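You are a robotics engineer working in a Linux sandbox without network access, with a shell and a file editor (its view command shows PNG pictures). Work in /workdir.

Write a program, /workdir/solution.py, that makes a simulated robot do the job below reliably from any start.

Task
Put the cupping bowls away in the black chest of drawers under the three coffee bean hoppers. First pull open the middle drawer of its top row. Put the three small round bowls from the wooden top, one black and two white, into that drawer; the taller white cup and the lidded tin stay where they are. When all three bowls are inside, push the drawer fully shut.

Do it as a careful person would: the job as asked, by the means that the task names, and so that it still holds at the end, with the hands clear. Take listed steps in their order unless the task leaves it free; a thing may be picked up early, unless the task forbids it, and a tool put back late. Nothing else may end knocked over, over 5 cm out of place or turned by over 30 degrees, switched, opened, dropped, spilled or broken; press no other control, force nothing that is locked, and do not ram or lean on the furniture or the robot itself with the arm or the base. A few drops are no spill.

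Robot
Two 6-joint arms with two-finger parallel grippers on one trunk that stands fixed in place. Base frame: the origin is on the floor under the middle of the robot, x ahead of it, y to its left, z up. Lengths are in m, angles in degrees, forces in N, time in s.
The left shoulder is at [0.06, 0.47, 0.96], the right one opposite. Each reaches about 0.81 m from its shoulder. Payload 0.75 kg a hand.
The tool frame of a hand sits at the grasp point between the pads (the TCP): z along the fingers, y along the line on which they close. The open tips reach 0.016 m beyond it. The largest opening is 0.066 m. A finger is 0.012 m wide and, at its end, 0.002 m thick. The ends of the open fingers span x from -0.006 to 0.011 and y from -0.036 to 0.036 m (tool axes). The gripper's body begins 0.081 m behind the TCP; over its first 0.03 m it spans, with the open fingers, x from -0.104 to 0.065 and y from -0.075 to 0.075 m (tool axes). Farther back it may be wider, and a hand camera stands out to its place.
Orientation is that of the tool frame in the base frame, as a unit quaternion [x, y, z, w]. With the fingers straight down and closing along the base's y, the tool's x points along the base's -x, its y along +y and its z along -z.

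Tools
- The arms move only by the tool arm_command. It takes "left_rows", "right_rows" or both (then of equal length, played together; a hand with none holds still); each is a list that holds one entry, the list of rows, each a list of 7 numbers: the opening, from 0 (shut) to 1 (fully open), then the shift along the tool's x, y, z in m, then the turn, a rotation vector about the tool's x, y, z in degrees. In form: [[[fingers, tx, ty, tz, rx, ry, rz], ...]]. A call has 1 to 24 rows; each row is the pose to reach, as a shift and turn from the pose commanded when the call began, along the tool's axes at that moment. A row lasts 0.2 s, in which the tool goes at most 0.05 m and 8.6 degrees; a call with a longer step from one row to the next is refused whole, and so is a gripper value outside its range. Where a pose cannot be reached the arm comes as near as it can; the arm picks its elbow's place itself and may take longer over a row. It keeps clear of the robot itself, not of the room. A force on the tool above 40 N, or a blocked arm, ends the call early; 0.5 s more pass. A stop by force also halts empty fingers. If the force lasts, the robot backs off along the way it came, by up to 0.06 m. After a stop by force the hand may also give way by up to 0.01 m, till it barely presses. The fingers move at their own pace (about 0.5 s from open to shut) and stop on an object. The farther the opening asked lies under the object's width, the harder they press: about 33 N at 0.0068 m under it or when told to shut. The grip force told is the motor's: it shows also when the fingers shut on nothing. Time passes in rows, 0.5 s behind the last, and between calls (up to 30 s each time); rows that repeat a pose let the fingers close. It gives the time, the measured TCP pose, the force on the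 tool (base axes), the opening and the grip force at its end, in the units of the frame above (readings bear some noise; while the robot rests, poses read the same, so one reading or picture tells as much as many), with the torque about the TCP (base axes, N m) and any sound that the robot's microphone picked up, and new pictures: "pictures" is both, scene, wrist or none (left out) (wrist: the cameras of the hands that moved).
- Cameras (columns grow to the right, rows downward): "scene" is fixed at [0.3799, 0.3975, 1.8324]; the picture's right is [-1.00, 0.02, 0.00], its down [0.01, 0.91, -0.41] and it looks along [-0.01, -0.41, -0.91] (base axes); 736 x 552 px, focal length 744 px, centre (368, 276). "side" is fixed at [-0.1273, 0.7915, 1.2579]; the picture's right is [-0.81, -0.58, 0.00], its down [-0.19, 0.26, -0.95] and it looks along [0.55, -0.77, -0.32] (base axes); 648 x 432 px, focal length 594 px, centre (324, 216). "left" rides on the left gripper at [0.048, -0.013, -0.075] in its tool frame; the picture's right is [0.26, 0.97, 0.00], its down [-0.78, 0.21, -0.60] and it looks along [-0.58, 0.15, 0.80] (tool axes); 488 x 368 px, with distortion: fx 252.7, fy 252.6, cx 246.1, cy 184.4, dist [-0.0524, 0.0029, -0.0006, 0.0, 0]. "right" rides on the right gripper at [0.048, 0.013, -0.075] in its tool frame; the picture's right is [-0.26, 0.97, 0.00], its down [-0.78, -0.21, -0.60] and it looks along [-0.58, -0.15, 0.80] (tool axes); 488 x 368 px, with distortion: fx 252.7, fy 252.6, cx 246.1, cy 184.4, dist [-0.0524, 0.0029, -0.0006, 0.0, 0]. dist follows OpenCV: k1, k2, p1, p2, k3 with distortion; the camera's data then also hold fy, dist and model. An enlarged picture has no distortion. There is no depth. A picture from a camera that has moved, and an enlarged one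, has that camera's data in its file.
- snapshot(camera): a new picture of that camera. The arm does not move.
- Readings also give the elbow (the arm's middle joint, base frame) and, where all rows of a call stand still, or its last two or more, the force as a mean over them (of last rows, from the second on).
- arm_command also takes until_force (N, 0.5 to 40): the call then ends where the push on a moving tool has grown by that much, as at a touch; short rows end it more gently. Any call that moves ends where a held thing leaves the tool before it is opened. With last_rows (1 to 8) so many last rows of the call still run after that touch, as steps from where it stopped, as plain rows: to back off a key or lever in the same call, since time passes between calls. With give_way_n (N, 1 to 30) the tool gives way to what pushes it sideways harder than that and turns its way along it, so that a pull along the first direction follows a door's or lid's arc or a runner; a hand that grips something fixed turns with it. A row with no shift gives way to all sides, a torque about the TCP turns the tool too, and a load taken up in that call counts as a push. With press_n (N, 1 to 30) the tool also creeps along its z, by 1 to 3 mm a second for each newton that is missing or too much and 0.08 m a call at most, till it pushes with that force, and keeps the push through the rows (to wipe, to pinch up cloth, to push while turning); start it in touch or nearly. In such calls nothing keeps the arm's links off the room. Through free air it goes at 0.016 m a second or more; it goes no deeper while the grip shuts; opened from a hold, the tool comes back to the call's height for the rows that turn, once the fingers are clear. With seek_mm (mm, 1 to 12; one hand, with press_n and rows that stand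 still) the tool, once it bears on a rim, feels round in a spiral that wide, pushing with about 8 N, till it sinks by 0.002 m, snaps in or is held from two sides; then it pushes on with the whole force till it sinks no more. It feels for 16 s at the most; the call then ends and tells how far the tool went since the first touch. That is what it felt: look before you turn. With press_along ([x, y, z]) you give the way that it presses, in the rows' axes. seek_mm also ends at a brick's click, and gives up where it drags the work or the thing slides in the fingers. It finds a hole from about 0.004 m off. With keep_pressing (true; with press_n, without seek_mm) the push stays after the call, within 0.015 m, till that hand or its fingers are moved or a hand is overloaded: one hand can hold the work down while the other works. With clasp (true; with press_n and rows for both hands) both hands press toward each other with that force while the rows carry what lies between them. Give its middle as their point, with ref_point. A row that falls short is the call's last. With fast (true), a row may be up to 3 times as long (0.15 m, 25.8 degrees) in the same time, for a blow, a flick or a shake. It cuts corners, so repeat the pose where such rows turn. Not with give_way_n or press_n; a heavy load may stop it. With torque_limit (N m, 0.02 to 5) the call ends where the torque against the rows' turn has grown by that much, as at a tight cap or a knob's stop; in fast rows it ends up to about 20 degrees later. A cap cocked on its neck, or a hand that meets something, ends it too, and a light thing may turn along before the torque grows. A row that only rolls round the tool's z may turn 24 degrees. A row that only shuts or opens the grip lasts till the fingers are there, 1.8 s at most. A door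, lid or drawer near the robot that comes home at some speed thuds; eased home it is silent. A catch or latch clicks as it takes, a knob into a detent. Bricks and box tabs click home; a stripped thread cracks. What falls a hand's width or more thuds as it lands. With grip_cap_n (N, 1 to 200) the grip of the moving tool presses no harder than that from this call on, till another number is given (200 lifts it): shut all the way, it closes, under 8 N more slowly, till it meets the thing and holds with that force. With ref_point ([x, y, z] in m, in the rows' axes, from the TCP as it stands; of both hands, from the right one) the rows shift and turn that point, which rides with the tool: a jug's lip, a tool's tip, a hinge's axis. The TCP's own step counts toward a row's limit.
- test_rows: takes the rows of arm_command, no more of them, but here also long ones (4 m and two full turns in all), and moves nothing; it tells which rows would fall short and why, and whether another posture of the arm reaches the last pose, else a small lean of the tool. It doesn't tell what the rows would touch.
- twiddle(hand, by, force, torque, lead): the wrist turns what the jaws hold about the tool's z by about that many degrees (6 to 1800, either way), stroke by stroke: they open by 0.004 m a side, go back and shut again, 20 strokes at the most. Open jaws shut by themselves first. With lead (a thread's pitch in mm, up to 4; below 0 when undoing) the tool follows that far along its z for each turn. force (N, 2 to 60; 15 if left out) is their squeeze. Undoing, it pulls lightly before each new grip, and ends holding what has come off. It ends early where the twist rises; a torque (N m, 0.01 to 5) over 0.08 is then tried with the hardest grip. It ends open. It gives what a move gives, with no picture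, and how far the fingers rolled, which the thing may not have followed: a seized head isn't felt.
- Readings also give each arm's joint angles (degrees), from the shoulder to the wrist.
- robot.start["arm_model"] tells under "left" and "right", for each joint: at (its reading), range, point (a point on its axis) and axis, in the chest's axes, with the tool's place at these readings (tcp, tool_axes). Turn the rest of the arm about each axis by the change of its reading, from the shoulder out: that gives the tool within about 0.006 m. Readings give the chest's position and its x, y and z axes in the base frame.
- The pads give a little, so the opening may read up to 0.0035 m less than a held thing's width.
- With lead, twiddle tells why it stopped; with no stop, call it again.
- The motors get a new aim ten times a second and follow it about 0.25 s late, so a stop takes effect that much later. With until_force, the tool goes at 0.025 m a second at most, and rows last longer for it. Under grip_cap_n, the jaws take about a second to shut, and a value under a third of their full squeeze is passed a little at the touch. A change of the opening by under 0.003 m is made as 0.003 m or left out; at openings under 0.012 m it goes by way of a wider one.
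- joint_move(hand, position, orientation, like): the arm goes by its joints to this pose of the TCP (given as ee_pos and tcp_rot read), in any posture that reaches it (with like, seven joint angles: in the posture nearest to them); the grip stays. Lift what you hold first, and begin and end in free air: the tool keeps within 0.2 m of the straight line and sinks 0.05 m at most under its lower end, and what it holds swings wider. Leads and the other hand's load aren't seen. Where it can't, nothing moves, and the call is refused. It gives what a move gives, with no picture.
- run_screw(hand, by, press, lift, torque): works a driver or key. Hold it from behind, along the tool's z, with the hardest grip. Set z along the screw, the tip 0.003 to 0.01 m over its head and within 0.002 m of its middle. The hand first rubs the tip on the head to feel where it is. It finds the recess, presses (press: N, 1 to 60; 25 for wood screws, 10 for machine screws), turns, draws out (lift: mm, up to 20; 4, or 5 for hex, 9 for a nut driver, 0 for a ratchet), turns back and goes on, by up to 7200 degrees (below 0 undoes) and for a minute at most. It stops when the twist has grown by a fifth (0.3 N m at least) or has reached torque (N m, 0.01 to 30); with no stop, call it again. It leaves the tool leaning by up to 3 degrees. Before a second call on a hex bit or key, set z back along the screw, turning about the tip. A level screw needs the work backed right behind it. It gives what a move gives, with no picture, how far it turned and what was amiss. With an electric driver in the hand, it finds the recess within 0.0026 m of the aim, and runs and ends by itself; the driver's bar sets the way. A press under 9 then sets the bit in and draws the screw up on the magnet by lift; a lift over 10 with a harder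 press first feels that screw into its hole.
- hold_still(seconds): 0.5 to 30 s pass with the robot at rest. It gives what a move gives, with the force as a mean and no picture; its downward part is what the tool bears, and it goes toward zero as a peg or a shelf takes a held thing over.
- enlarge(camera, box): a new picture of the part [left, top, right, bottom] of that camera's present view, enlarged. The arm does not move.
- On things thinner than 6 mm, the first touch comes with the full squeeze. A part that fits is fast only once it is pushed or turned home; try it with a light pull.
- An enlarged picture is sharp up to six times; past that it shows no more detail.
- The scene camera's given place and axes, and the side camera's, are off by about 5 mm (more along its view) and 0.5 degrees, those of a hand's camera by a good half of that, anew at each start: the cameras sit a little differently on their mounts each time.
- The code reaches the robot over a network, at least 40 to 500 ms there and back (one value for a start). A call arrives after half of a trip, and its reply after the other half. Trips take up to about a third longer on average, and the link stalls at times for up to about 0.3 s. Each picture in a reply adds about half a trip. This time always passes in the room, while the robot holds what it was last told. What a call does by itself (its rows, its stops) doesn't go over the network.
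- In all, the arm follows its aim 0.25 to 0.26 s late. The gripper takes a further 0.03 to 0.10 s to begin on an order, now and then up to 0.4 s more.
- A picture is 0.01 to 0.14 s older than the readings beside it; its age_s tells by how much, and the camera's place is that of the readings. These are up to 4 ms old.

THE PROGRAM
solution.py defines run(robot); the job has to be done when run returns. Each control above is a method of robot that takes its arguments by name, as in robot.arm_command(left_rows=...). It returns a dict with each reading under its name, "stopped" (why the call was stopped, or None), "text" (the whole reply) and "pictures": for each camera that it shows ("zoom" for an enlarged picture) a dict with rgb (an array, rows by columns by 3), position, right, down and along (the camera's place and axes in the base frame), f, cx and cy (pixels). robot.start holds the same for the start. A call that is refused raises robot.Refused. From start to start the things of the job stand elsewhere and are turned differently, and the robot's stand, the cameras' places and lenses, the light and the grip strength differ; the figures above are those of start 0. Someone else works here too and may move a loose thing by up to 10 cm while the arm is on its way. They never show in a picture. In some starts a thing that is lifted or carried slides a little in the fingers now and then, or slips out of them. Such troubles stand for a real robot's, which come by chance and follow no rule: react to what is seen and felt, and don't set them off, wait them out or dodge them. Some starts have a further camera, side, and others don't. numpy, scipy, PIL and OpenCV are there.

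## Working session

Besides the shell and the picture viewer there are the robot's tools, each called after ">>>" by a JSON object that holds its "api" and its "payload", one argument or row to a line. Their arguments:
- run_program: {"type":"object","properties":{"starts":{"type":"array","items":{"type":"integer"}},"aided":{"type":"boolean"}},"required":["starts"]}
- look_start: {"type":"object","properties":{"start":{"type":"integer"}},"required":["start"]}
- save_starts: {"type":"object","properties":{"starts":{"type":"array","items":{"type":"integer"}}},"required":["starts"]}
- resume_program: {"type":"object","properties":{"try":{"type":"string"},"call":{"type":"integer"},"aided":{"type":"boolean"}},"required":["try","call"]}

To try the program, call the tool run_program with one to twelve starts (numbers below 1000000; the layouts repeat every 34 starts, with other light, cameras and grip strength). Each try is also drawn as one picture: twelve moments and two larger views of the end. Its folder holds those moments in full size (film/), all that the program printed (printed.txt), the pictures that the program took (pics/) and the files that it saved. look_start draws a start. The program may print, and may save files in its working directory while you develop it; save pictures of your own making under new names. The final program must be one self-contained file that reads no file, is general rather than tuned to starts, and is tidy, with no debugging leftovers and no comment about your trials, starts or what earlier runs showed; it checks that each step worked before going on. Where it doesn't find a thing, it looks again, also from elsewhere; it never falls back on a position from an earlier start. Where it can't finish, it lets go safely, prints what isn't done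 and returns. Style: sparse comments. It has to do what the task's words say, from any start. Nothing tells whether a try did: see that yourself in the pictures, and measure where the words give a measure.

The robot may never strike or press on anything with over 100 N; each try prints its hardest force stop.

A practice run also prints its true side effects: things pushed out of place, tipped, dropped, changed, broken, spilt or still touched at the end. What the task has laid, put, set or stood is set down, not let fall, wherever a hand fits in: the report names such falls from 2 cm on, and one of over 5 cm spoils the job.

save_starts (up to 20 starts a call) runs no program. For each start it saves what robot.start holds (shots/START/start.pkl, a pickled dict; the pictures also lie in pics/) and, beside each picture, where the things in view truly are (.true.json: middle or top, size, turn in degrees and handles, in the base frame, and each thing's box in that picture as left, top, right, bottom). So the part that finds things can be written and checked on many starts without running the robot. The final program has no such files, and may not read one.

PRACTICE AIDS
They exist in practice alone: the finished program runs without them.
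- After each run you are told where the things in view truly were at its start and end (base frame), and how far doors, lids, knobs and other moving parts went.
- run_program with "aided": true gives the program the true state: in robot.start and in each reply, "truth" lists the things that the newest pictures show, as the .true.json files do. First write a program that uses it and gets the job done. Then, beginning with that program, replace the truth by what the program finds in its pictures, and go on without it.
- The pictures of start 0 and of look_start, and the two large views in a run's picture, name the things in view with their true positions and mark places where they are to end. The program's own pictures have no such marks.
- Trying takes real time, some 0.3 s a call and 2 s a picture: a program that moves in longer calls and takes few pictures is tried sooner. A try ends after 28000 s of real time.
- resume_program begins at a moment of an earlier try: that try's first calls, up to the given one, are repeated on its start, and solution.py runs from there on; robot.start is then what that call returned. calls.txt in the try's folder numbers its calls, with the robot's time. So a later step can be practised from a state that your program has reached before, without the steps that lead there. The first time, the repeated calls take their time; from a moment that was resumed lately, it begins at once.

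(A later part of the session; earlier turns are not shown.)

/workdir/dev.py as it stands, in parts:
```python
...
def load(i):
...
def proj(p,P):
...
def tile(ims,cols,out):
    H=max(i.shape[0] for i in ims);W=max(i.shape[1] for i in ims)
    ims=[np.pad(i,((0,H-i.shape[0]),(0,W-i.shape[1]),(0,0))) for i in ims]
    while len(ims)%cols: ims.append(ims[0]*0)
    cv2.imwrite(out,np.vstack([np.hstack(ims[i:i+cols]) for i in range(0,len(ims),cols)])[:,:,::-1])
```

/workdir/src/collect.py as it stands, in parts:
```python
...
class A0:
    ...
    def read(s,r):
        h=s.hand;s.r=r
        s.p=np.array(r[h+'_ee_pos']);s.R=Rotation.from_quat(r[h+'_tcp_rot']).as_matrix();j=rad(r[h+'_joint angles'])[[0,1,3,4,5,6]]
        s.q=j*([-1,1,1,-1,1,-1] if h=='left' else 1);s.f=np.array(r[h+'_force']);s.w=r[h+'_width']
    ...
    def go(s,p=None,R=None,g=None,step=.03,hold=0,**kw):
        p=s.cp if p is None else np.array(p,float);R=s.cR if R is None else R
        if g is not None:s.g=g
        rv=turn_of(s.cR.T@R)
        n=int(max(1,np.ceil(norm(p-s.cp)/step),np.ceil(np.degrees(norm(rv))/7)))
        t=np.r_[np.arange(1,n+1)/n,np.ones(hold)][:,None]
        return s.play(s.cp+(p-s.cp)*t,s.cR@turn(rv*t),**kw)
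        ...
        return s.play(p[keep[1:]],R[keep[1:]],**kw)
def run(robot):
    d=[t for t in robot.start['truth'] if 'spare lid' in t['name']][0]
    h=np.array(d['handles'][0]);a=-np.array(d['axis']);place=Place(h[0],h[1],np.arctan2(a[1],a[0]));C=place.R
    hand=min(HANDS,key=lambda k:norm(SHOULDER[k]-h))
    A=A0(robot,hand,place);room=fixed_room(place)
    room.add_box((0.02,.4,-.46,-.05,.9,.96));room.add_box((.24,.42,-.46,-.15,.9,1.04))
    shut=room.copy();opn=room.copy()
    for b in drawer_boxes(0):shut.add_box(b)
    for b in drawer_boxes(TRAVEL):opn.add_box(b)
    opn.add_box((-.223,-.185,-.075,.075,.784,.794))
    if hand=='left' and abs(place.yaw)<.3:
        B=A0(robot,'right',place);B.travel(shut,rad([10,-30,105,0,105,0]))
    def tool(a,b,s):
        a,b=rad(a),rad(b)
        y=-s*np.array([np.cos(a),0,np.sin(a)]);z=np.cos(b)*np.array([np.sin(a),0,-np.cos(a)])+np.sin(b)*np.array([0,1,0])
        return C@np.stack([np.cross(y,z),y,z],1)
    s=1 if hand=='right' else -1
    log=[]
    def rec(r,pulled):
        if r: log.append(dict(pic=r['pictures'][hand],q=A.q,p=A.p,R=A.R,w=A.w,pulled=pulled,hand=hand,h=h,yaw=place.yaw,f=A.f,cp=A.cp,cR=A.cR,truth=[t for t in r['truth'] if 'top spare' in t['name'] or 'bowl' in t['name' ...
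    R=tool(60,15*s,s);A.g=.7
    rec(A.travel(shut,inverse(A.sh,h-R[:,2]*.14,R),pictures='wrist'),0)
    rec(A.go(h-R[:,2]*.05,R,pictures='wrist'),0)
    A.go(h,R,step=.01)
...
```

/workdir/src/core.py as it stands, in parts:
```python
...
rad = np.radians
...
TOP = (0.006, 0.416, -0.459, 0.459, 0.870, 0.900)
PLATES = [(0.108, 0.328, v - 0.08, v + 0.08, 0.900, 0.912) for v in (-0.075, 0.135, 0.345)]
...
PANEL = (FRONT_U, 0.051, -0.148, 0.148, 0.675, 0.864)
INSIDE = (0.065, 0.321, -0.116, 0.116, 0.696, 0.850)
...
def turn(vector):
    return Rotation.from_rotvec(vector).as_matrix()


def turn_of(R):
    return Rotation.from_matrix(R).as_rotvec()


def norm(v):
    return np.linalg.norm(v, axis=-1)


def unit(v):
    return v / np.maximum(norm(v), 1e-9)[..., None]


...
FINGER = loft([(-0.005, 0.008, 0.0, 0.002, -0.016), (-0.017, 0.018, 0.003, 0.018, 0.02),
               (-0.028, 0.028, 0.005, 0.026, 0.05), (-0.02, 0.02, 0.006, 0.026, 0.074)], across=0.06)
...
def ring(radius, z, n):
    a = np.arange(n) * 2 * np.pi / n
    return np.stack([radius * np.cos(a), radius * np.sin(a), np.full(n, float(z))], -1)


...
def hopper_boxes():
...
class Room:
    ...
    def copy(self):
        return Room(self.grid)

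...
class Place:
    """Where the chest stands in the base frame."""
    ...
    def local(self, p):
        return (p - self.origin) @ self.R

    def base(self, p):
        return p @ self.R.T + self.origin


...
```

```bash
cd /workdir; python3 - <<'E'
s=open('src/collect.py').read()
a=s[:s.index('def run(robot)')]
open('src/a0.py','w').write(a)
open('/tmp/t.py','w').write('''
def run(robot):
    place=Place(0.433,0.235,0);C=place.R;h=np.array([.433,.235,.789])
    A=A0(robot,'left',place)
    def tool(a,b,s):
        a,b=rad(a),rad(b)
        y=-s*np.array([np.cos(a),0,np.sin(a)]);z=np.cos(b)*np.array([np.sin(a),0,-np.cos(a)])+np.sin(b)*np.array([0,1,0])
        return C@np.stack([np.cross(y,z),y,z],1)
    print(robot.start['text']);A.g=0
    R=tool(42,-25,-1);p=h+[-.228,0,0];rv=turn_of(A.cR.T@R);t=np.arange(1,17)[:,None]/16
    rows=[[0,*map(float,A.cR.T@(p-A.cp)*k),*map(float,np.degrees(rv*k))] for k in t[:,0]]
    r=robot.test_rows(left_rows=[rows]);print(r.keys());print(r['text'])
    r=A.go(p,R,step=.015);print(r.keys());print(r['text'])
    r=robot.test_rows(left_rows=[[[0,0,0,0,0,0,0]]]);print(r['text'])
    r=A.go();print(r['text'])
''')
E
cat src/core.py src/a0.py /tmp/t.py > solution.py; python3 - <<'E'
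import pickle
s=pickle.load(open('/workdir/shots/0/start.pkl','rb'))
for j in s['arm_model']['left']['joints'] if 'joints' in s['arm_model']['left'] else s['arm_model']['left']: print(j)
E
```

```text
at
range
point
axis
slides
tcp
tool_axes
```

>>> {"api": "resume_program", "payload": {
  "try": "008_start0",
  "call": 5
}}

```text
start 0: the program ran to its end; ended at 17 s after 4 calls; force stops 0; side effects: bulk counter spare lid top is still touched; picture: runs/009_start0/film.png
truly, at the start (base frame, m): top spare lid drawer middle [0.573, 0.235, 0.754], slid to 0.0 (shut 0.0, open 0.218); cupping bowl middle [0.48, -0.07, 0.93], turned 162.0 degrees; cupping bowl middle [0.5, 0.066, 0.93], turned 90.0 degrees; cupping bowl middle [0.625, -0.064, 0.93], turned 90.0 degrees; decaf bean bin lever middle [0.595, 0.104, 1.166], turned to -0.0 degrees (shut 0.0, open 50.0); kenya bean bin lever middle [0.595, 0.314, 1.166], turned to -0.0 degrees (shut 0.0, open 50.0)
truly, at the end (base frame, m): top spare lid drawer middle [0.444, 0.235, 0.754], slid to 0.1292 (shut 0.0, open 0.218); cupping bowl middle [0.48, -0.07, 0.93], turned 162.0 degrees; inside of the top spare lid drawer top [0.499, 0.235, 0.696], turned -90.0 degrees; cupping bowl middle [0.5, 0.066, 0.93], turned 90.0 degrees; cupping bowl middle [0.625, -0.064, 0.93], turned 90.0 degrees; second spare lid drawer middle [0.573, 0.235, 0.562], slid to 0.0 (shut 0.0, open 0.218); top sachet drawer middle [0.573, -0.065, 0.754], slid to 0.0 (shut 0.0, open 0.218); top napkin drawer middle [0.573, 0.535, 0.754], slid to 0.0 (shut 0.0, open 0.218)
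truly, parts that move: top spare lid drawer slides from 0 (shut) to 218 (open) mm: 0 at the start, 0 to 129.2 on the way, 129.2 at the end; decaf bean bin lever turns from 0 (shut) to 50 (open) degrees: -0 at the start, -0 to -0 on the way, -0 at the end; kenya bean bin lever turns from 0 (shut) to 50 (open) degrees: -0 at the start, -0 to -0 on the way, -0 at the end; top napkin drawer slides from 0 (shut) to 218 (open) mm: 0 at the start, 0 to 0 on the way, 0 at the end; second spare lid drawer slides from 0 (shut) to 218 (open) mm: 0 at the start, 0 to 0 on the way, 0 at the end; top sachet drawer slides from 0 (shut) to 218 (open) mm: 0 at the start, 0 to 0 on the way, 0 at the end; second napkin drawer slides from 0 (shut) to 218 (open) mm: 0 at the start, 0 to 0 on the way, 0 at the end; second sachet drawer slides from 0 (shut) to 218 (open) mm: 0 at the start, 0 to 0 on the way, 0 at the end
r posture reaches the last pose from here)
go left t 16.1 err [98.6  0.4 -1. ] [ 2.2 -7.6  4.4] F [ 6.7 -6.4 -6.4] w 0.0077 j [ -59.   25.  153.  146.   51. -106.] None
dict_keys(['stopped', 'text', 't', 'left_ee_pos', 'left_tcp_rot', 'left_force', 'left_ft_torque', 'left_width', 'left_grasp_force', 'left_joint angles', 'left_elbow', 'left hand out of reach, approached as far as the arm can', 'right_ee_pos', 'right_tcp_rot', 'right_force', 'right_ft_torque', 'right_width', 'right_grasp_force', 'right_joint angles', 'right_elbow', "left joints allow a turn about the tool's z of", 'chest position', 'chest axes', 'pictures'])
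t: 16.1
left_ee_pos: [0.3036, 0.2354, 0.788]
left_tcp_rot: [0.675, 0.587, 0.177, 0.411]
left_force: [6.7, -6.4, -6.4]
left_ft_torque: [-0.48, 0.0, 0.15]
left_width: 0.0077
left_grasp_force: 33.4
left_joint angles: [58.9, 24.8, 0.0, 152.7, -145.7, 51.1, 105.9]
left_elbow: [0.1529, 0.3159, 1.2068]
left hand out of reach, approached as far as the arm can: row 10 (row 10: the arm would meet the robot's body; short by 0.005 m and 0.0 degrees)
right_ee_pos: [0.2492, -0.4387, 1.1237]
right_tcp_rot: [-0.086, 0.996, 0.008, -0.002]
right_force: [5.8, 2.1, 4.0]
right_ft_torque: [-0.04, 0.15, -0.01]
right_width: 0.066
right_grasp_force: 0.0
right_joint angles: [8.4, -30.0, 0.0, 105.7, 1.0, 104.5, -1.3]
right_elbow: [-0.037, -0.4839, 1.2498]
left joints allow a turn about the tool's z of: [10.0, 0.0]
chest position: [0.0, 0.0, 0.96]
chest axes: [[1.0, 0.0, 0.0], [0.0, 1.0, 0.0], [0.0, 0.0, 1.0]]
every row is in reach
go left t 16.9 err [98.2  0.5 -1. ] [ 2.2 -7.6  4.4] F [ 6.9 -4.8 -6.8] w 0.0077 j [ -59.   25.  153.  146.   51. -106.] None
t: 16.9
left_ee_pos: [0.3032, 0.2355, 0.788]
left_tcp_rot: [0.675, 0.587, 0.177, 0.411]
left_force: [6.9, -4.8, -6.8]
left_mean force: [6.78, -5.99, -6.15]
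left_ft_torque: [-0.31, -0.04, 0.3]
left_width: 0.0077
left_grasp_force: 33.0
left_joint angles: [59.0, 24.7, 0.0, 152.8, -145.6, 51.1, 105.9]
left_elbow: [0.1531, 0.3161, 1.2081]
right_ee_pos: [0.2492, -0.4387, 1.1236]
right_tcp_rot: [-0.086, 0.996, 0.009, -0.003]
right_force: [5.0, 2.4, 2.5]
right_mean force: [4.94, 1.44, 3.15]
right_ft_torque: [-0.07, 0.18, 0.0]
right_width: 0.066
right_grasp_force: 0.1
right_joint angles: [8.4, -30.0, 0.0, 105.7, 1.0, 104.5, -1.3]
right_elbow: [-0.037, -0.4839, 1.2498]
left joints allow a turn about the tool's z of: [10.0, 0.0]
chest position: [0.0, 0.0, 0.96]
chest axes: [[1.0, 0.0, 0.0], [0.0, 1.0, 0.0], [0.0, 0.0, 1.0]]
```

```bash
cd /workdir; cat > ov.py <<'E'
import sys,pickle;sys.path.insert(0,'src')
from core import *
from dev import proj,tile
def box_edges(b):
    c=np.array([[b[i],b[2+j],b[4+k]] for i in (0,1) for j in (0,1) for k in (0,1)])
    return [(c[i],c[j]) for i in range(8) for j in range(i+1,8) if bin(i^j).count('1')==1]
def overlay(L,gam=.6,sc=1.3):
    pic=L['pic'];pl=Place(L['h'][0],L['h'][1],L['yaw'])
    im=cv2.resize((255*(pic['rgb']/255.)**gam).astype(np.uint8),None,fx=sc,fy=sc,interpolation=cv2.INTER_CUBIC)
    sh=np.array([1,1,0,0,0,0])*L['pulled']
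    for b,col in [(TOP,(0,255,0)),(np.array(PANEL)-sh,(255,0,0)),(np.array(INSIDE)-sh,(0,255,255))]+[(p,(255,255,0)) for p in PLATES]:
        for a,c in box_edges(b):
            uv=proj(pic,pl.base(np.linspace(a,c,int(norm(c-a)/.008)+2)))
            for x,y in uv:
                if 0<x<488 and 0<y<368: cv2.circle(im,(int(x*sc),int(y*sc)),1,col,-1)
    return im
if __name__=='__main__':
    log=pickle.load(open(sys.argv[1],'rb'))
    tile([overlay(log[int(i)]) for i in sys.argv[2:]],3,'view/ov.png')
E
python3 ov.py runs/008_start2/log.pkl 0 1 2 3 4 5 6 7 8
```

```text
(no output)
```

View /workdir/view/ov.png

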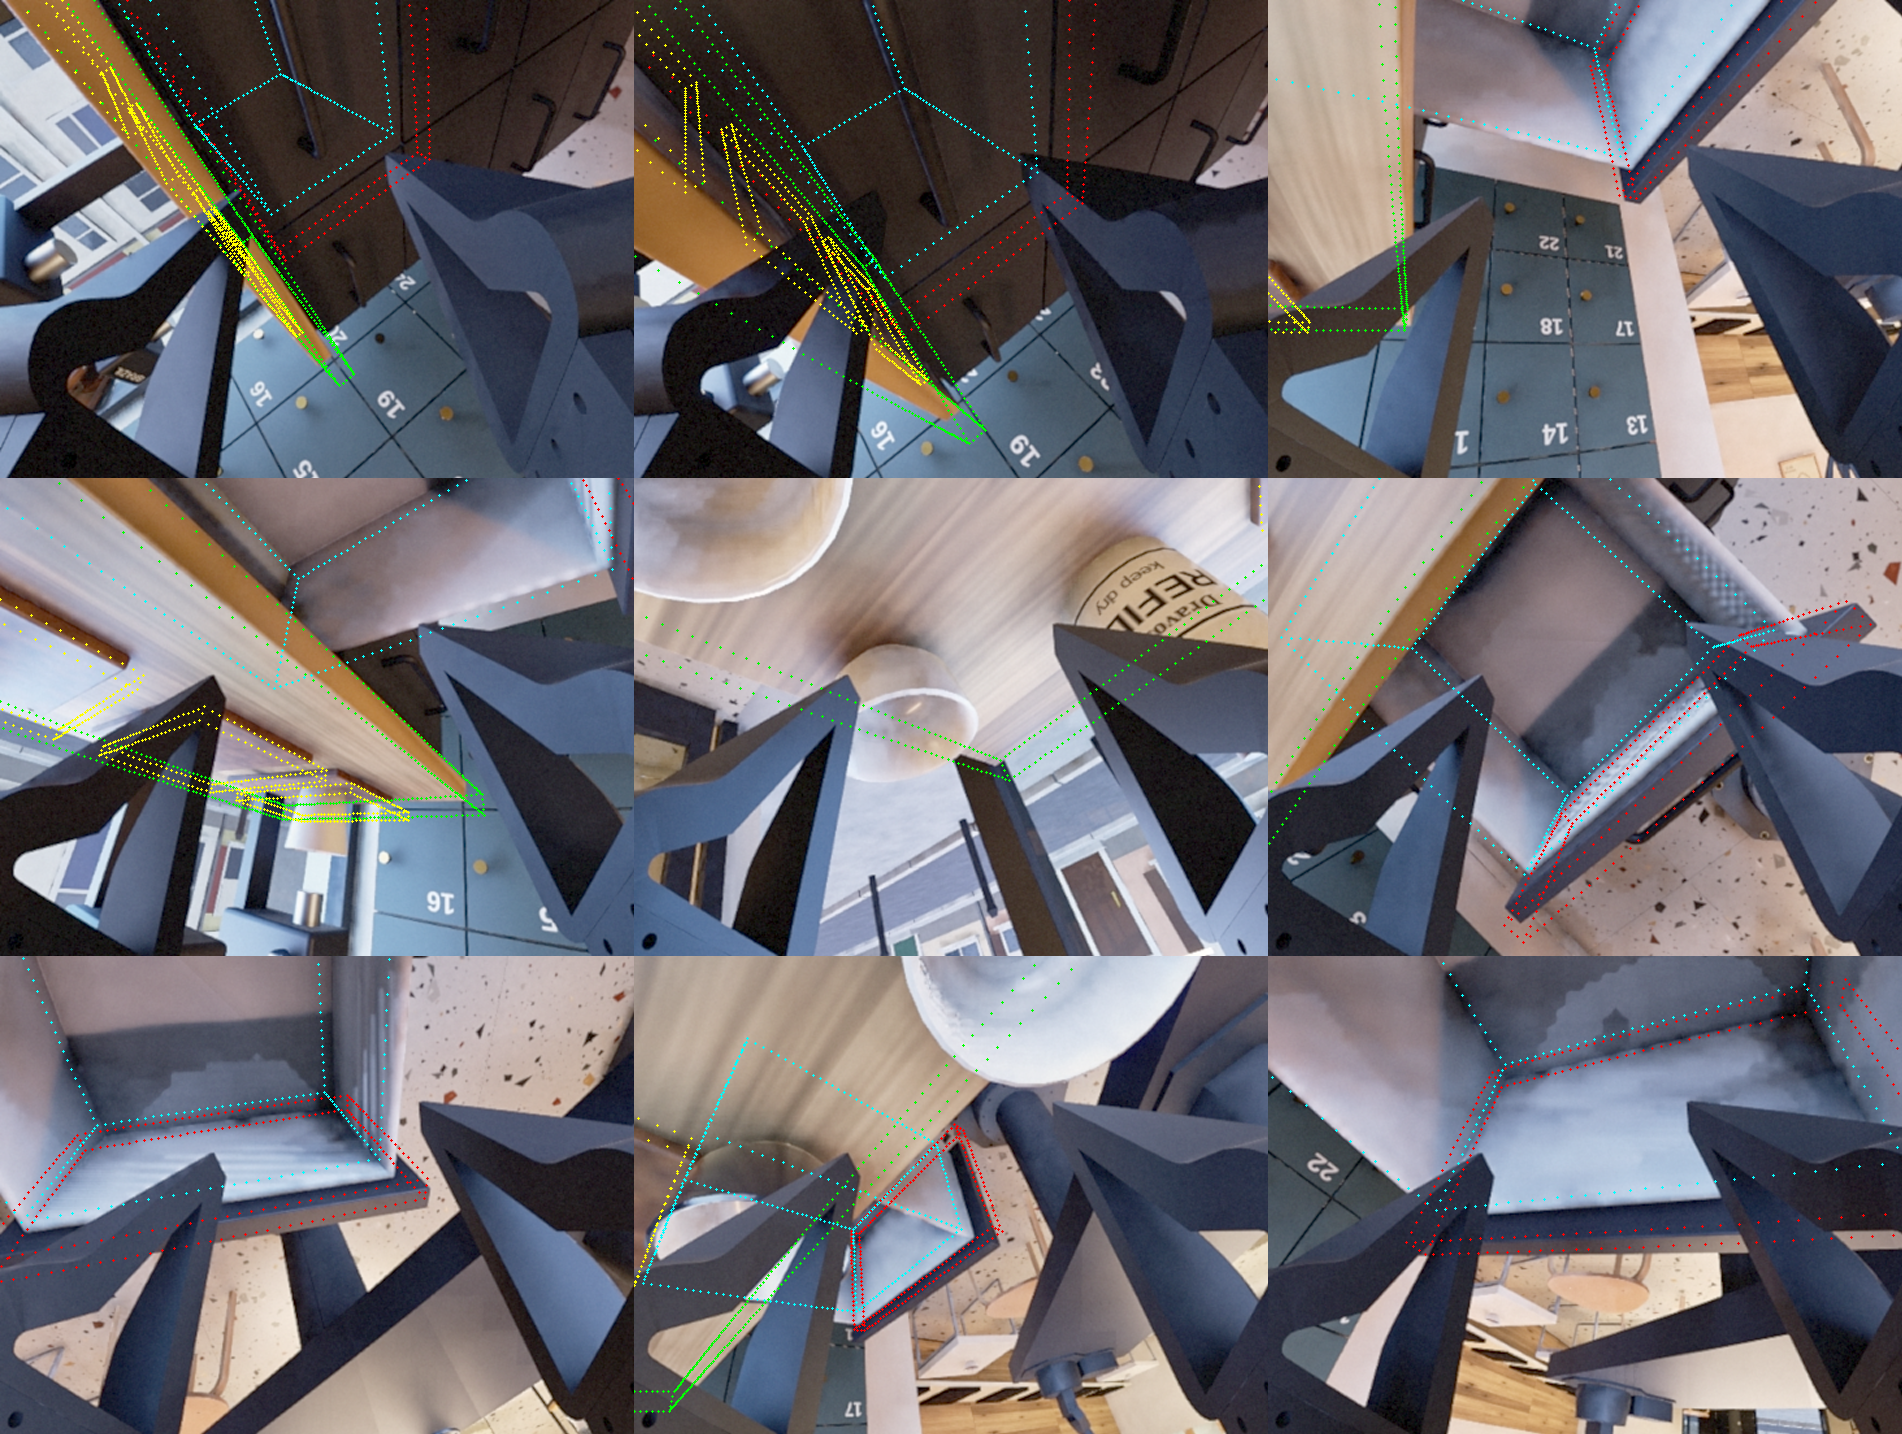

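```bash
cd /workdir; cat > trk.py <<'E'
import sys,pickle;sys.path.insert(0,'src')
from core import *
from scipy.ndimage import maximum_filter1d
from dev import tile
class View:
    def __init__(s,pic):
        s.pic=pic;s.rgb=pic['rgb'];s.p=np.array(pic['position'],float)
        R=np.array([pic['right'],pic['down'],pic['along']],float).T;u,_,vt=np.linalg.svd(R);s.R=u@vt
        s.f=np.array([pic['f'],pic.get('fy',pic['f'])]);s.c=np.array([pic['cx'],pic['cy']])-.5
        s.k=pic.get('dist',[0]*5)
        s.im=cv2.GaussianBlur(np.log(s.rgb.astype(np.float32)+14),(0,0),.7)
        s.open=np.ones(s.rgb.shape[:2],np.uint8)
    def pix(s,X):
        z=np.maximum(X[...,2],1e-4);x=X[...,0]/z;y=X[...,1]/z
        k1,k2,p1,p2,k3=s.k;r=np.minimum(x*x+y*y,4);g=1+k1*r+k2*r*r+k3*r**3
        return np.stack([x*g+2*p1*x*y+p2*(r+2*x*x),y*g+p1*(r+2*y*y)+2*p2*x*y],-1)*s.f+s.c
    def project(s,P,p=None,R=None):
        return s.pix((P-(s.p if p is None else p))@(s.R if R is None else R))
    def mask(s,P):
        X=(P-s.p)@s.R;X[:,2]=np.maximum(X[:,2],.008)
        cv2.fillConvexPoly(s.open,cv2.convexHull(np.clip(s.pix(X),-3000,3000).astype(np.int32)),0)
    def seen(s,uv):
        h,w=s.open.shape;i=np.rint(np.clip(uv,-1,2000)).astype(int)
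        return (i[...,0]>1)&(i[...,0]<w-2)&(i[...,1]>1)&(i[...,1]<h-2)&(s.open[np.clip(i[...,1],0,h-1),np.clip(i[...,0],0,w-1)]>0)
def hidden(eye,P,boxes):
    b=np.asarray(boxes).reshape(-1,3,2)+[.0012,-.0012];d=P-eye;d=np.where(np.abs(d)<1e-9,1e-9,d)
    t=(b[None]-eye[:,None])/d[:,None,:,None]
    a,c=t.min(-1).max(-1),t.max(-1).min(-1)
    return ((a<c)&(a<1)&(c>0)).any(-1)
G0=dict(tu0=.006,tu1=.416,tv=.459,tz0=.87,pu0=.108,pu1=.328,pw=.08,pv=.135,pz=.912,fu=.033,fu1=.051,fv=.148,fz=.864,iu=.065,iv=.116,iz=.85,wall=.012,bz=.696,br=.0455,bh=.96)
def model(g,pulled,bowls=()):
    E=[];names=[]
    def loop(name,u0,u1,v0,v1,z,which='fbrl'):
        c={'f':((u0,v0,z),(u0,v1,z)),'b':((u1,v0,z),(u1,v1,z)),'r':((u0,v0,z),(u1,v0,z)),'l':((u0,v1,z),(u1,v1,z))}
        for k in which:E.append(c[k]);names.append(name+k)
    loop('top',g['tu0'],g['tu1'],-g['tv'],g['tv'],.9);loop('topl',g['tu0'],g['tu1'],-g['tv'],g['tv'],g['tz0'],'frl')
    boxes=[(g['tu0'],g['tu1'],-g['tv'],g['tv'],g['tz0'],.9),(.051,.41,-.45,.45,0,.87),(g['fu'],.41,-.45,-.15,0,.87),(g['fu'],.41,.15,.45,0,.87)]
    for k in (-1,0,1):
        v=g['pv']+.21*k
        loop('pl',g['pu0'],g['pu1'],v-g['pw'],v+g['pw'],g['pz']);loop('plb',g['pu0'],g['pu1'],v-g['pw'],v+g['pw'],.9)
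        boxes+=[(g['pu0'],g['pu1'],v-g['pw'],v+g['pw'],.9,g['pz'])]
    boxes+=hopper_boxes()
    a,b,c=g['fu']-pulled,g['fu1']-pulled,g['iu']-pulled;iv,ov,iz=g['iv'],g['iv']+g['wall'],g['iz']
    boxes+=[(a,b,-g['fv'],g['fv'],.675,g['fz'])]
    if pulled>.05:
        loop('pan',a,b,-g['fv'],g['fv'],g['fz'])
        loop('in',c,.05,-iv,iv,iz,'frl');loop('out',b,.033,-ov,ov,iz,'rl');loop('floor',c,.1,-iv,iv,g['bz'],'frl')
        for v in (-1,1):
            for u in (a,b):E.append(((u,v*g['fv'],.675),(u,v*g['fv'],g['fz'])));names.append('panv')
            E.append(((c,v*iv,g['bz']),(c,v*iv,iz)));names.append('inv')
        boxes+=[(b,c,-ov,ov,.68,iz),(b,.1,iv,ov,.68,iz),(b,.1,-ov,-iv,.68,iz)]
    E=np.array(E);P=[];T=[];N=[]
    for (a,b),n in zip(E,names):
        k=max(3,int(round(norm(np.round(b-a,2)+1e-4)/.004))) if not hasattr(model,'k') else 0
        k=dict(top=200,pl=50,pan=60).get(n[:-1],60)
        t=(np.arange(k)[:,None]+.5)/k;P.append(a+(b-a)*t);T.append(np.tile(unit(b-a),(k,1)));N+=[n]*k
    for c in bowls:
        r=ring(1,0,60);P.append(r*g['br']+[c[0],c[1],g['bh']]);T.append(r[:,[1,0,2]]*[-1,1,0]);N+=['bowl']*60
        boxes+=[(c[0]-.04,c[0]+.04,c[1]-.04,c[1]+.04,.9,.95)]
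    return np.vstack(P),np.vstack(T),np.array(N),boxes
def campose(V,tcp,x):
    D=turn(x[3:]);return tcp+x[:3]+D@(V.p-tcp),D@V.R
def profiles(V,uv,n,reach):
    t=n[:,::-1]*[1,-1];o=np.arange(-reach-1,reach+2)
    acc=0
    for k in (-2,0,2):
        m=(uv[:,None]+o[:,None]*n[:,None]+k*t[:,None]).astype(np.float32)
        acc=acc+cv2.remap(V.im,m[...,0],m[...,1],cv2.INTER_LINEAR,borderMode=cv2.BORDER_REPLICATE)
    g=(acc[:,2:]-acc[:,:-2])/3
    return np.sqrt((g**2).mean(-1))*V.seen(uv[:,None]+o[1:-1,None]*n[:,None])
def peaks(r):
    a,b,c=r[:,:-2],r[:,1:-1],r[:,2:]
    ok=(b>a)&(b>=c)&(a>0)&(c>0)&(b>.025)
    pos=np.arange(b.shape[1])-(b.shape[1]-1)/2+.5*(a-c)/np.minimum(a-2*b+c,-1e-6)*ok
    return pos,ok*b/(b+.08)
def track(V,pl,M,tcp,x0,C,rng,reach=32):
    P,T,N,boxes=M;Pb=pl.base(P);Tb=T@pl.R.T;x=x0.copy();Ci=np.linalg.inv(C)
    for it,rc in enumerate([reach,10,5,4]):
        p,R=campose(V,tcp,x);X=(Pb-p)@R;uv=V.pix(X)
        d=V.project(Pb+Tb*1e-3,p,R)-uv;L=norm(d)
        ok=V.seen(uv)&(X[:,2]>.03)&(X[:,2]>.5*norm(X))
        ok[ok]=~hidden(pl.local(p),P[ok],boxes)
        step=np.minimum(norm(np.diff(uv,axis=0,prepend=uv[:1])),6)
        ok&=np.diff(np.floor(np.cumsum(step)/6),prepend=0)>0
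        i=np.flatnonzero(ok)
        if len(i)<8: return x,C,None
        n=unit(d[i])[:,::-1]*[1,-1];uv=uv[i]
        J=np.stack([((V.project(Pb[i],*campose(V,tcp,x+e*1e-5))-uv)*n).sum(1)/1e-5 for e in np.eye(6)],1)
        pos,w=peaks(profiles(V,uv,n,rc))
        dx=np.zeros(6)
        if it==0:
            o=np.arange(-rc,rc+.1,.5);best=None
            maps={sg:(w[:,None,:]*np.exp(-.5*((o[:,None]-pos[:,None,:])/sg)**2)).max(-1) for sg in (4,2.5,1.3)}
            def score(D,sg):
                k=np.clip(np.rint((D@J.T+rc)*2).astype(int),0,len(o)-1)
                return maps[sg][np.arange(len(i)),k].sum(1)*.35-.5*(((D+x-x0)@Ci)*(D+x-x0)).sum(1)
            D=rng.multivariate_normal(np.zeros(6),C,3000)
            for sg in (4,4,4,2.5,2.5,2.5,1.3,1.3,1.3):
                D=D[np.argsort(-score(D,sg))[:100]]
                S=np.linalg.inv(Ci*4+J.T@J/len(i)/sg**2*6)
                D=np.vstack([D,np.repeat(D,12,0)+rng.multivariate_normal(np.zeros(6),S,1200)])
            dx=D[np.argmax(score(D,1.3))]
        for _ in range(6):
            e=pos-(J@dx)[:,None];ww=w*np.exp(-.5*(e/1.3)**2);k=ww.argmax(1);ar=np.arange(len(i));e=e[ar,k];ww=ww[ar,k]
            H=J.T@(J*ww[:,None])*.5+Ci
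            dx=dx+np.linalg.solve(H,J.T@(ww*e)*.5-Ci@(x+dx-x0))
        x=x+dx
    return x,np.linalg.inv(H),dict(i=i,uv=uv+n*pos[ar,k][:,None],n=n,w=ww,uv0=uv,N=N[i])
def prep(L):
    V=View(L['pic']);F=FINGER+[0,L['w']/2,0]
    for sg in (1,-1): V.mask((F*[1,sg,1])@L['R'].T+L['p'])
    V.open=cv2.erode(V.open,np.ones((9,9),np.uint8))
    return V
def draw(V,m,txt='',sc=1.3):
    im=(255*(V.rgb/255.)**.7).astype(np.uint8);im[V.open==0]//=2
    im=cv2.resize(im,None,fx=sc,fy=sc,interpolation=cv2.INTER_CUBIC)
    if m:
        for (x,y),w in zip(m['uv0']+.5,m['w']): cv2.circle(im,(int(x*sc),int(y*sc)),1,(0,255,0) if w>.2 else (255,0,0),-1)
    cv2.putText(im,txt,(4,470),0,.55,(255,255,0),2)
    return im
def bowls_of(log,pl):
    B={}
    for L in log:
        for t in L['truth']:
            if 'bowl' in t['name']: B[tuple(np.round(t['centre'],2))]=pl.local(np.array(t['centre']))
    return list(B.values())
if __name__=='__main__':
    log=pickle.load(open(sys.argv[1],'rb'));ims=[];rng=np.random.default_rng(0)
    pl=Place(*log[0]['h'][:2],log[0]['yaw']);B=bowls_of(log,pl)
    C=np.diag(np.r_[[.008]*3,rad([2.5]*3)]**2)
    for k,L in enumerate(log):
        V=prep(L);x,S,m=track(V,pl,model(G0,L['pulled'],B),L['p'],np.zeros(6),C,rng)
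        sd=np.sqrt(np.diag(S))
        print(k,np.degrees(L['q']).round().astype(int),(x[:3]*1e3).round(1),np.degrees(x[3:]).round(1),'tool',np.degrees(L['R'].T@x[3:]).round(1),'sd',(sd[:3].max()*1e3).round(1),np.degrees(sd[3:].max()).round(1),m and (len(m['w']),(m['w']>.2).mean().round(2)))
        ims.append(draw(V,m,str(k)))
    for j in range(0,len(ims),9): tile(ims[j:j+9],3,f'view/t{j//9}.png')
E
time python3 trk.py runs/008_start2/log.pkl
```

```text
0 [ 49  24 123 -84  59  61] [-18.    8.5  -4.5] [0.2 0.7 3.3] tool [-1.2 -2.7 -1.7] sd 4.1 0.9 (104, np.float64(0.99))
1 [ 37  34 117 -96  53  65] [-0.   1.8  3.8] [0.6 0.7 2.6] tool [-1.2 -2.3 -1.1] sd 6.4 1.5 (39, np.float64(0.87))
2 [ 11  21  80  26  74 -78] [ -7.8 -10.1   1.3] [-0.8 -2.3 -0.3] tool [ 2.3  0.6 -0.8] sd 0.7 0.2 (240, np.float64(0.7))
3 [ 26   9 100 -20  48  14] [-7.6  0.4  5.5] [ 0.1 -2.6  2.7] tool [-0.1 -3.  -2.2] sd 0.5 0.1 (382, np.float64(0.82))
4 [-30  -3 105  -4  58  47] [-1.9  2.7  1.8] [-3.8 -0.9  2.1] tool [-0.7 -3.4 -2.8] sd 0.7 0.2 (110, np.float64(0.84))
5 [ 36  21  83 -27  88 -61] [-1.4 -0.7  6. ] [ 1.1 -2.3  2.9] tool [ 3.6 -0.6 -1.3] sd 0.6 0.2 (300, np.float64(0.87))
6 [  23   21   81   -6   91 -123] [-5.6  0.5 -0.5] [-0.9 -3.2  1.1] tool [ 1.   3.4 -0.4] sd 0.9 0.2 (250, np.float64(0.83))
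7 [ -23    9   92    8   96 -125] [-0.8 -6.7 -3. ] [-1.9 -1.1  1.3] tool [ 0.4  2.3 -1.1] sd 0.4 0.1 (232, np.float64(0.76))
8 [  14   20   98   23   59 -128] [ 11.4 -17.3   6.9] [ 0.  -0.5  1.4] tool [-0.  -0.  -1.5] sd 1.5 0.3 (211, np.float64(0.84))
9 [ 16  26  73  14  74 -21] [-6.8 -7.9  3.3] [-0.  -2.6  0.8] tool [ 1.2 -1.9 -1.4] sd 0.6 0.2 (300, np.float64(0.81))
10 [-18   5  94  -9  65  19] [-0.9 -2.6  5.9] [-1.5 -1.9  1.1] tool [-0.2 -2.5 -0.9] sd 1.4 0.4 (92, np.float64(0.82))
11 [ 25  17  90 -15  71  -7] [-2.2 -2.   1.7] [-0.1 -3.1  2.5] tool [ 1.9 -2.9 -1.8] sd 0.6 0.1 (305, np.float64(0.84))
12 [31 17 91 -6 67 46] [-4.7  3.7  5.8] [-0.1 -2.7  1.9] tool [-0.8 -2.7 -1.8] sd 0.4 0.1 (499, np.float64(0.81))
13 [-19   7  84 -14 101 108] [-0.6 -3.1 -3.7] [-2.7 -1.2  2.4] tool [-3.1 -1.7 -1.3] sd 0.8 0.6 (86, np.float64(0.94))
14 [18 32 70 12 83 52] [-2.7 -5.6 -1.8] [-0.5 -3.5  0.6] tool [-1.5 -3.1 -1.1] sd 0.5 0.1 (240, np.float64(0.83))
15 [29 27 70 -2 85 36] [-3.   3.2  5.8] [-0.1 -2.6  1. ] tool [-0.2 -2.7 -0.9] sd 0.5 0.1 (455, np.float64(0.84))
16 [-35   7  85   9  95  31] [-3.1  0.8 -2.3] [-4.1 -1.2  1.3] tool [ 0.8 -4.1 -1.5] sd 0.4 0.1 (181, np.float64(0.93))
17 [ 17  38  52  14 117  46] [-1.   3.2  2.2] [-1.2 -2.7 -0.1] tool [-0.3 -2.9  0.5] sd 0.6 0.2 (353, np.float64(0.89))
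18 [ 26  27  71 -15  96 131] [4.5 5.6 4.7] [-0.2 -2.4  1.9] tool [-2.9  0.4 -1. ] sd 0.5 0.1 (343, np.float64(0.85))
19 [-33  -5 101   1  74  77] [-0.6  1.7  0.7] [-4.3 -0.6  2. ] tool [-2.1 -3.4 -2.6] sd 0.6 0.3 (97, np.float64(0.94))
20 [ 16  14  92  18  58 146] [-2.2  2.8 10.7] [-3.1 -4.1  0.5] tool [-4.5  0.8 -2.4] sd 0.5 0.1 (365, np.float64(0.78))
21 [ 28  34  57  -7  99 111] [0.5 5.7 4.2] [-0.1 -3.2  1.6] tool [-3.4 -0.6 -0.9] sd 0.5 0.1 (397, np.float64(0.84))
22 [ -1  -3  95  -4  85 120] [ 1.9 -2.1  0.9] [-2.3 -3.   1.1] tool [-3.8 -0.4 -1. ] sd 0.5 0.2 (236, np.float64(0.9))
23 [ 21  36  69  16  82 116] [-0.5  3.2  0.4] [-2.2 -2.2  0.4] tool [-2.4 -2.  -0.4] sd 0.4 0.1 (246, np.float64(0.77))
24 [ 36  18  92 -24  79 143] [-2.3  4.2  6.6] [ 0.9 -2.   2.9] tool [-2.6  1.7 -1.8] sd 0.5 0.1 (309, np.float64(0.84))
25 [-28   9  89  -4  82  40] [-2.3  1.  -1.5] [-3.9 -1.2  2.1] tool [ 0.3 -4.2 -1.9] sd 0.9 0.2 (112, np.float64(0.88))
26 [15 11 96 13 76 10] [-1.1 -1.7  4.8] [-0.8 -2.3  0.5] tool [ 0.9 -2.1 -0.8] sd 0.4 0.1 (376, np.float64(0.88))
27 [ 23   4 103   1  58 133] [2.2 2.7 8.2] [-1.  -1.8  0.7] tool [-1.8 -0.2 -1.2] sd 0.7 0.2 (252, np.float64(0.87))
real	0m4.920s
user	0m8.363s
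sys	0m0.174s
```

View /workdir/view/t0.png

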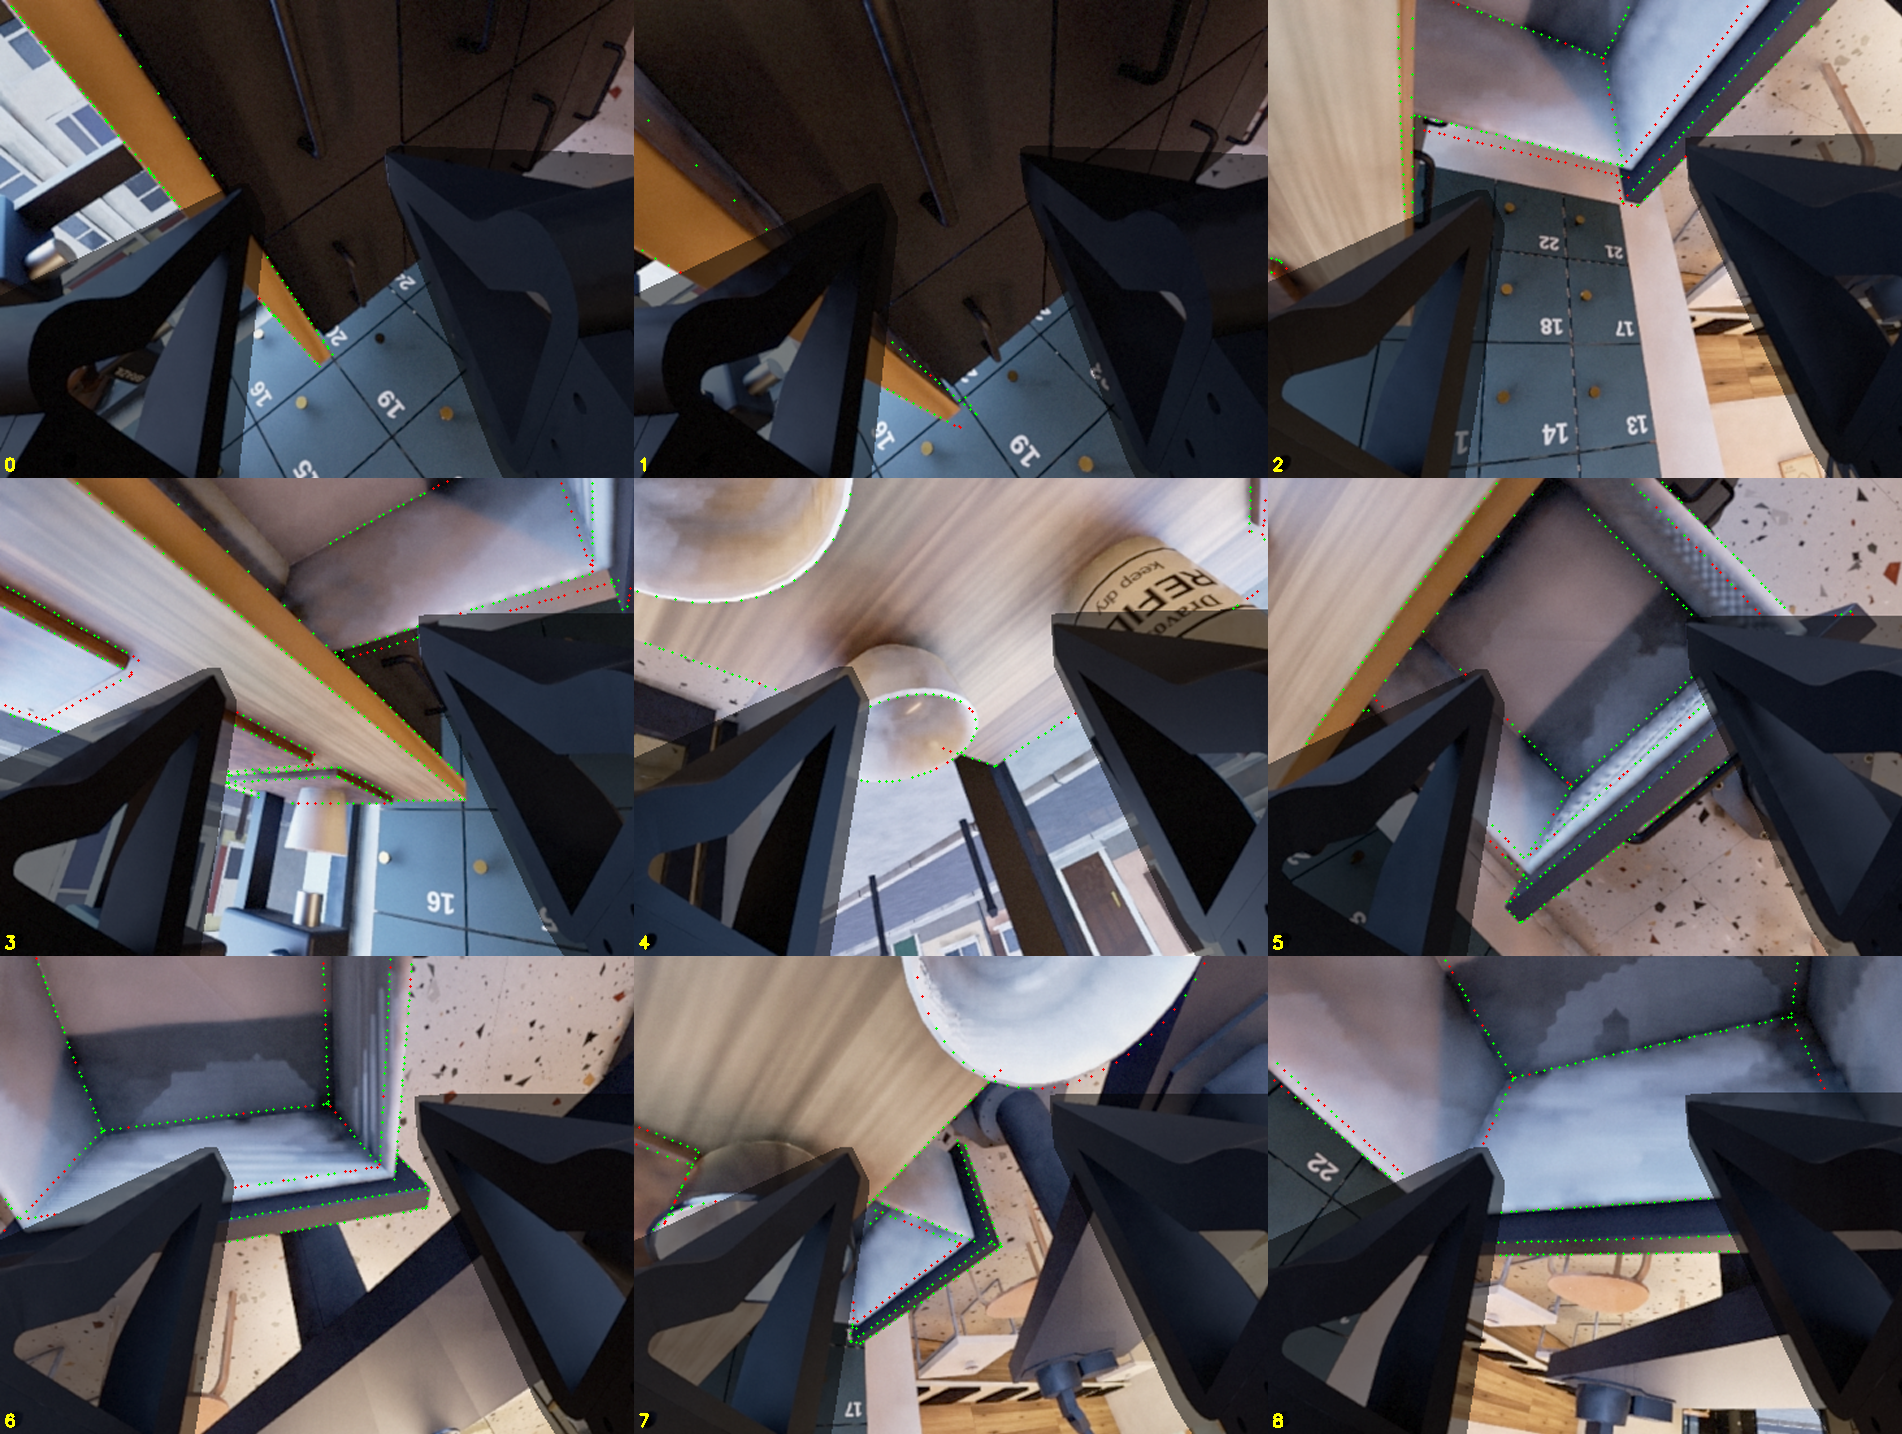

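```bash
cd /workdir; python3 - <<'E'
import re
s=open('trk.py').read()
s=s.replace("loop('in',c,.05,-iv,iv,iz,'frl');","loop('in',c,.05,-iv,iv,iz,'frl');loop('join',b,.05,-ov,ov,iz,'f');")
open('trk.py','w').write(s)
E
cat > ba.py <<'E'
from trk import *
import glob
def pulled_of(log):
    last=0
    for L in log:
        for t in L['truth']:
            if t['name']=='top spare lid drawer': last=t['now']
        L['pulled']=last
views=[];rng=np.random.default_rng(0);C=np.diag(np.r_[[.006]*3,rad([2.5]*3)]**2)
for f in sys.argv[1:]:
    log=pickle.load(open(f,'rb'));pl=Place(*log[0]['h'][:2],log[0]['yaw']);B=bowls_of(log,pl);pulled_of(log)
    for L in log[2:]: views.append(dict(L=L,V=prep(L),pl=pl,B=B,f=f))
g=dict(G0);keys=[k for k in g if k not in('bz',)]
for outer in range(4):
    H=np.eye(len(keys))/.01**2;b=np.zeros(len(keys));tot=[]
    for v in views:
        L,V,pl=v['L'],v['V'],v['pl'];M=model(g,L['pulled'],v['B'])
        x,S,m=track(V,pl,M,L['p'],np.zeros(6),C,rng);v['x'],v['S'],v['m']=x,S,m
        if m is None: continue
        i,n,w=m['i'],m['n'],m['w']
        def res(P,x): return ((V.project(pl.base(P[i]),*campose(V,L['p'],x))-m['uv'])*n).sum(1)
        r=res(M[0],x)
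        Jx=np.stack([(res(M[0],x+e*1e-5)-r)/1e-5 for e in np.eye(6)],1)
        Jg=np.stack([(res(model({**g,k:g[k]+1e-5},L['pulled'],v['B'])[0],x)-r)/1e-5 for k in keys],1)
        A=np.linalg.inv(Jx.T@(Jx*w[:,None])+np.linalg.inv(C));Bm=Jx.T@(Jg*w[:,None])
        H+=Jg.T@(Jg*w[:,None])-Bm.T@A@Bm;b+=Jg.T@(w*r)-Bm.T@A@(Jx.T@(w*r)+np.linalg.solve(C,x));tot.append(w)
    d=-np.linalg.solve(H,b)*1.3
    for k,e in zip(keys,d): g[k]+=e
    print(np.concatenate(tot).mean().round(3),{k:round(float(g[k]),4) for k in keys})
N=np.concatenate([v['m']['N'] for v in views if v['m']]);W=np.concatenate([v['m']['w'] for v in views if v['m']])
print({str(n):(int((N==n).sum()),float(W[N==n].mean().round(2))) for n in np.unique(N)})
pickle.dump(g,open('geo.pkl','wb'))
E
time python3 ba.py runs/008_start2/log.pkl runs/008_start20/log.pkl
```

```text
0.56 {'tu0': 0.0053, 'tu1': 0.4126, 'tv': 0.4586, 'tz0': 0.8709, 'pu0': 0.1086, 'pu1': 0.3256, 'pw': 0.0797, 'pv': 0.1347, 'pz': 0.9111, 'fu': 0.0336, 'fu1': 0.0516, 'fv': 0.1473, 'fz': 0.8641, 'iu': 0.0655, 'iv': 0.1157, 'iz': 0.8498, 'wall': 0.0116, 'br': 0.0457, 'bh': 0.9603}
0.569 {'tu0': 0.0048, 'tu1': 0.411, 'tv': 0.4577, 'tz0': 0.8712, 'pu0': 0.1087, 'pu1': 0.3242, 'pw': 0.0795, 'pv': 0.1342, 'pz': 0.9108, 'fu': 0.0346, 'fu1': 0.0525, 'fv': 0.1469, 'fz': 0.8638, 'iu': 0.0664, 'iv': 0.1156, 'iz': 0.8495, 'wall': 0.0111, 'br': 0.0458, 'bh': 0.9601}
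0.574 {'tu0': 0.0047, 'tu1': 0.4114, 'tv': 0.4576, 'tz0': 0.8715, 'pu0': 0.1091, 'pu1': 0.3242, 'pw': 0.0795, 'pv': 0.134, 'pz': 0.9107, 'fu': 0.0355, 'fu1': 0.0533, 'fv': 0.1466, 'fz': 0.8636, 'iu': 0.0671, 'iv': 0.1156, 'iz': 0.8493, 'wall': 0.0108, 'br': 0.0458, 'bh': 0.9602}
0.576 {'tu0': 0.0044, 'tu1': 0.4121, 'tv': 0.4583, 'tz0': 0.8715, 'pu0': 0.1091, 'pu1': 0.3253, 'pw': 0.0794, 'pv': 0.1339, 'pz': 0.9107, 'fu': 0.0354, 'fu1': 0.0532, 'fv': 0.1465, 'fz': 0.8636, 'iu': 0.067, 'iv': 0.1157, 'iz': 0.8493, 'wall': 0.0103, 'br': 0.0459, 'bh': 0.9607}
{'bowl': (1097, 0.64), 'floorf': (559, 0.54), 'floorl': (647, 0.44), 'floorr': (588, 0.42), 'inf': (983, 0.3), 'inl': (561, 0.4), 'inr': (686, 0.43), 'inv': (431, 0.35), 'joinf': (856, 0.54), 'outl': (521, 0.41), 'outr': (681, 0.6), 'panb': (871, 0.63), 'panf': (722, 0.76), 'panl': (46, 0.45), 'panr': (42, 0.6), 'panv': (300, 0.68), 'plb': (139, 0.48), 'plbb': (14, 0.36), 'plbf': (540, 0.77), 'plbl': (45, 0.56), 'plbr': (357, 0.63), 'plf': (498, 0.79), 'pll': (343, 0.5), 'plr': (345, 0.56), 'topb': (282, 0.58), 'topf': (1525, 0.76), 'topl': (83, 0.55), 'toplf': (666, 0.79), 'topll': (1, 0.11), 'toplr': (1, 0.19), 'topr': (333, 0.59)}
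real	0m35.075s
user	1m1.:00s
sys	0m0.369s
```

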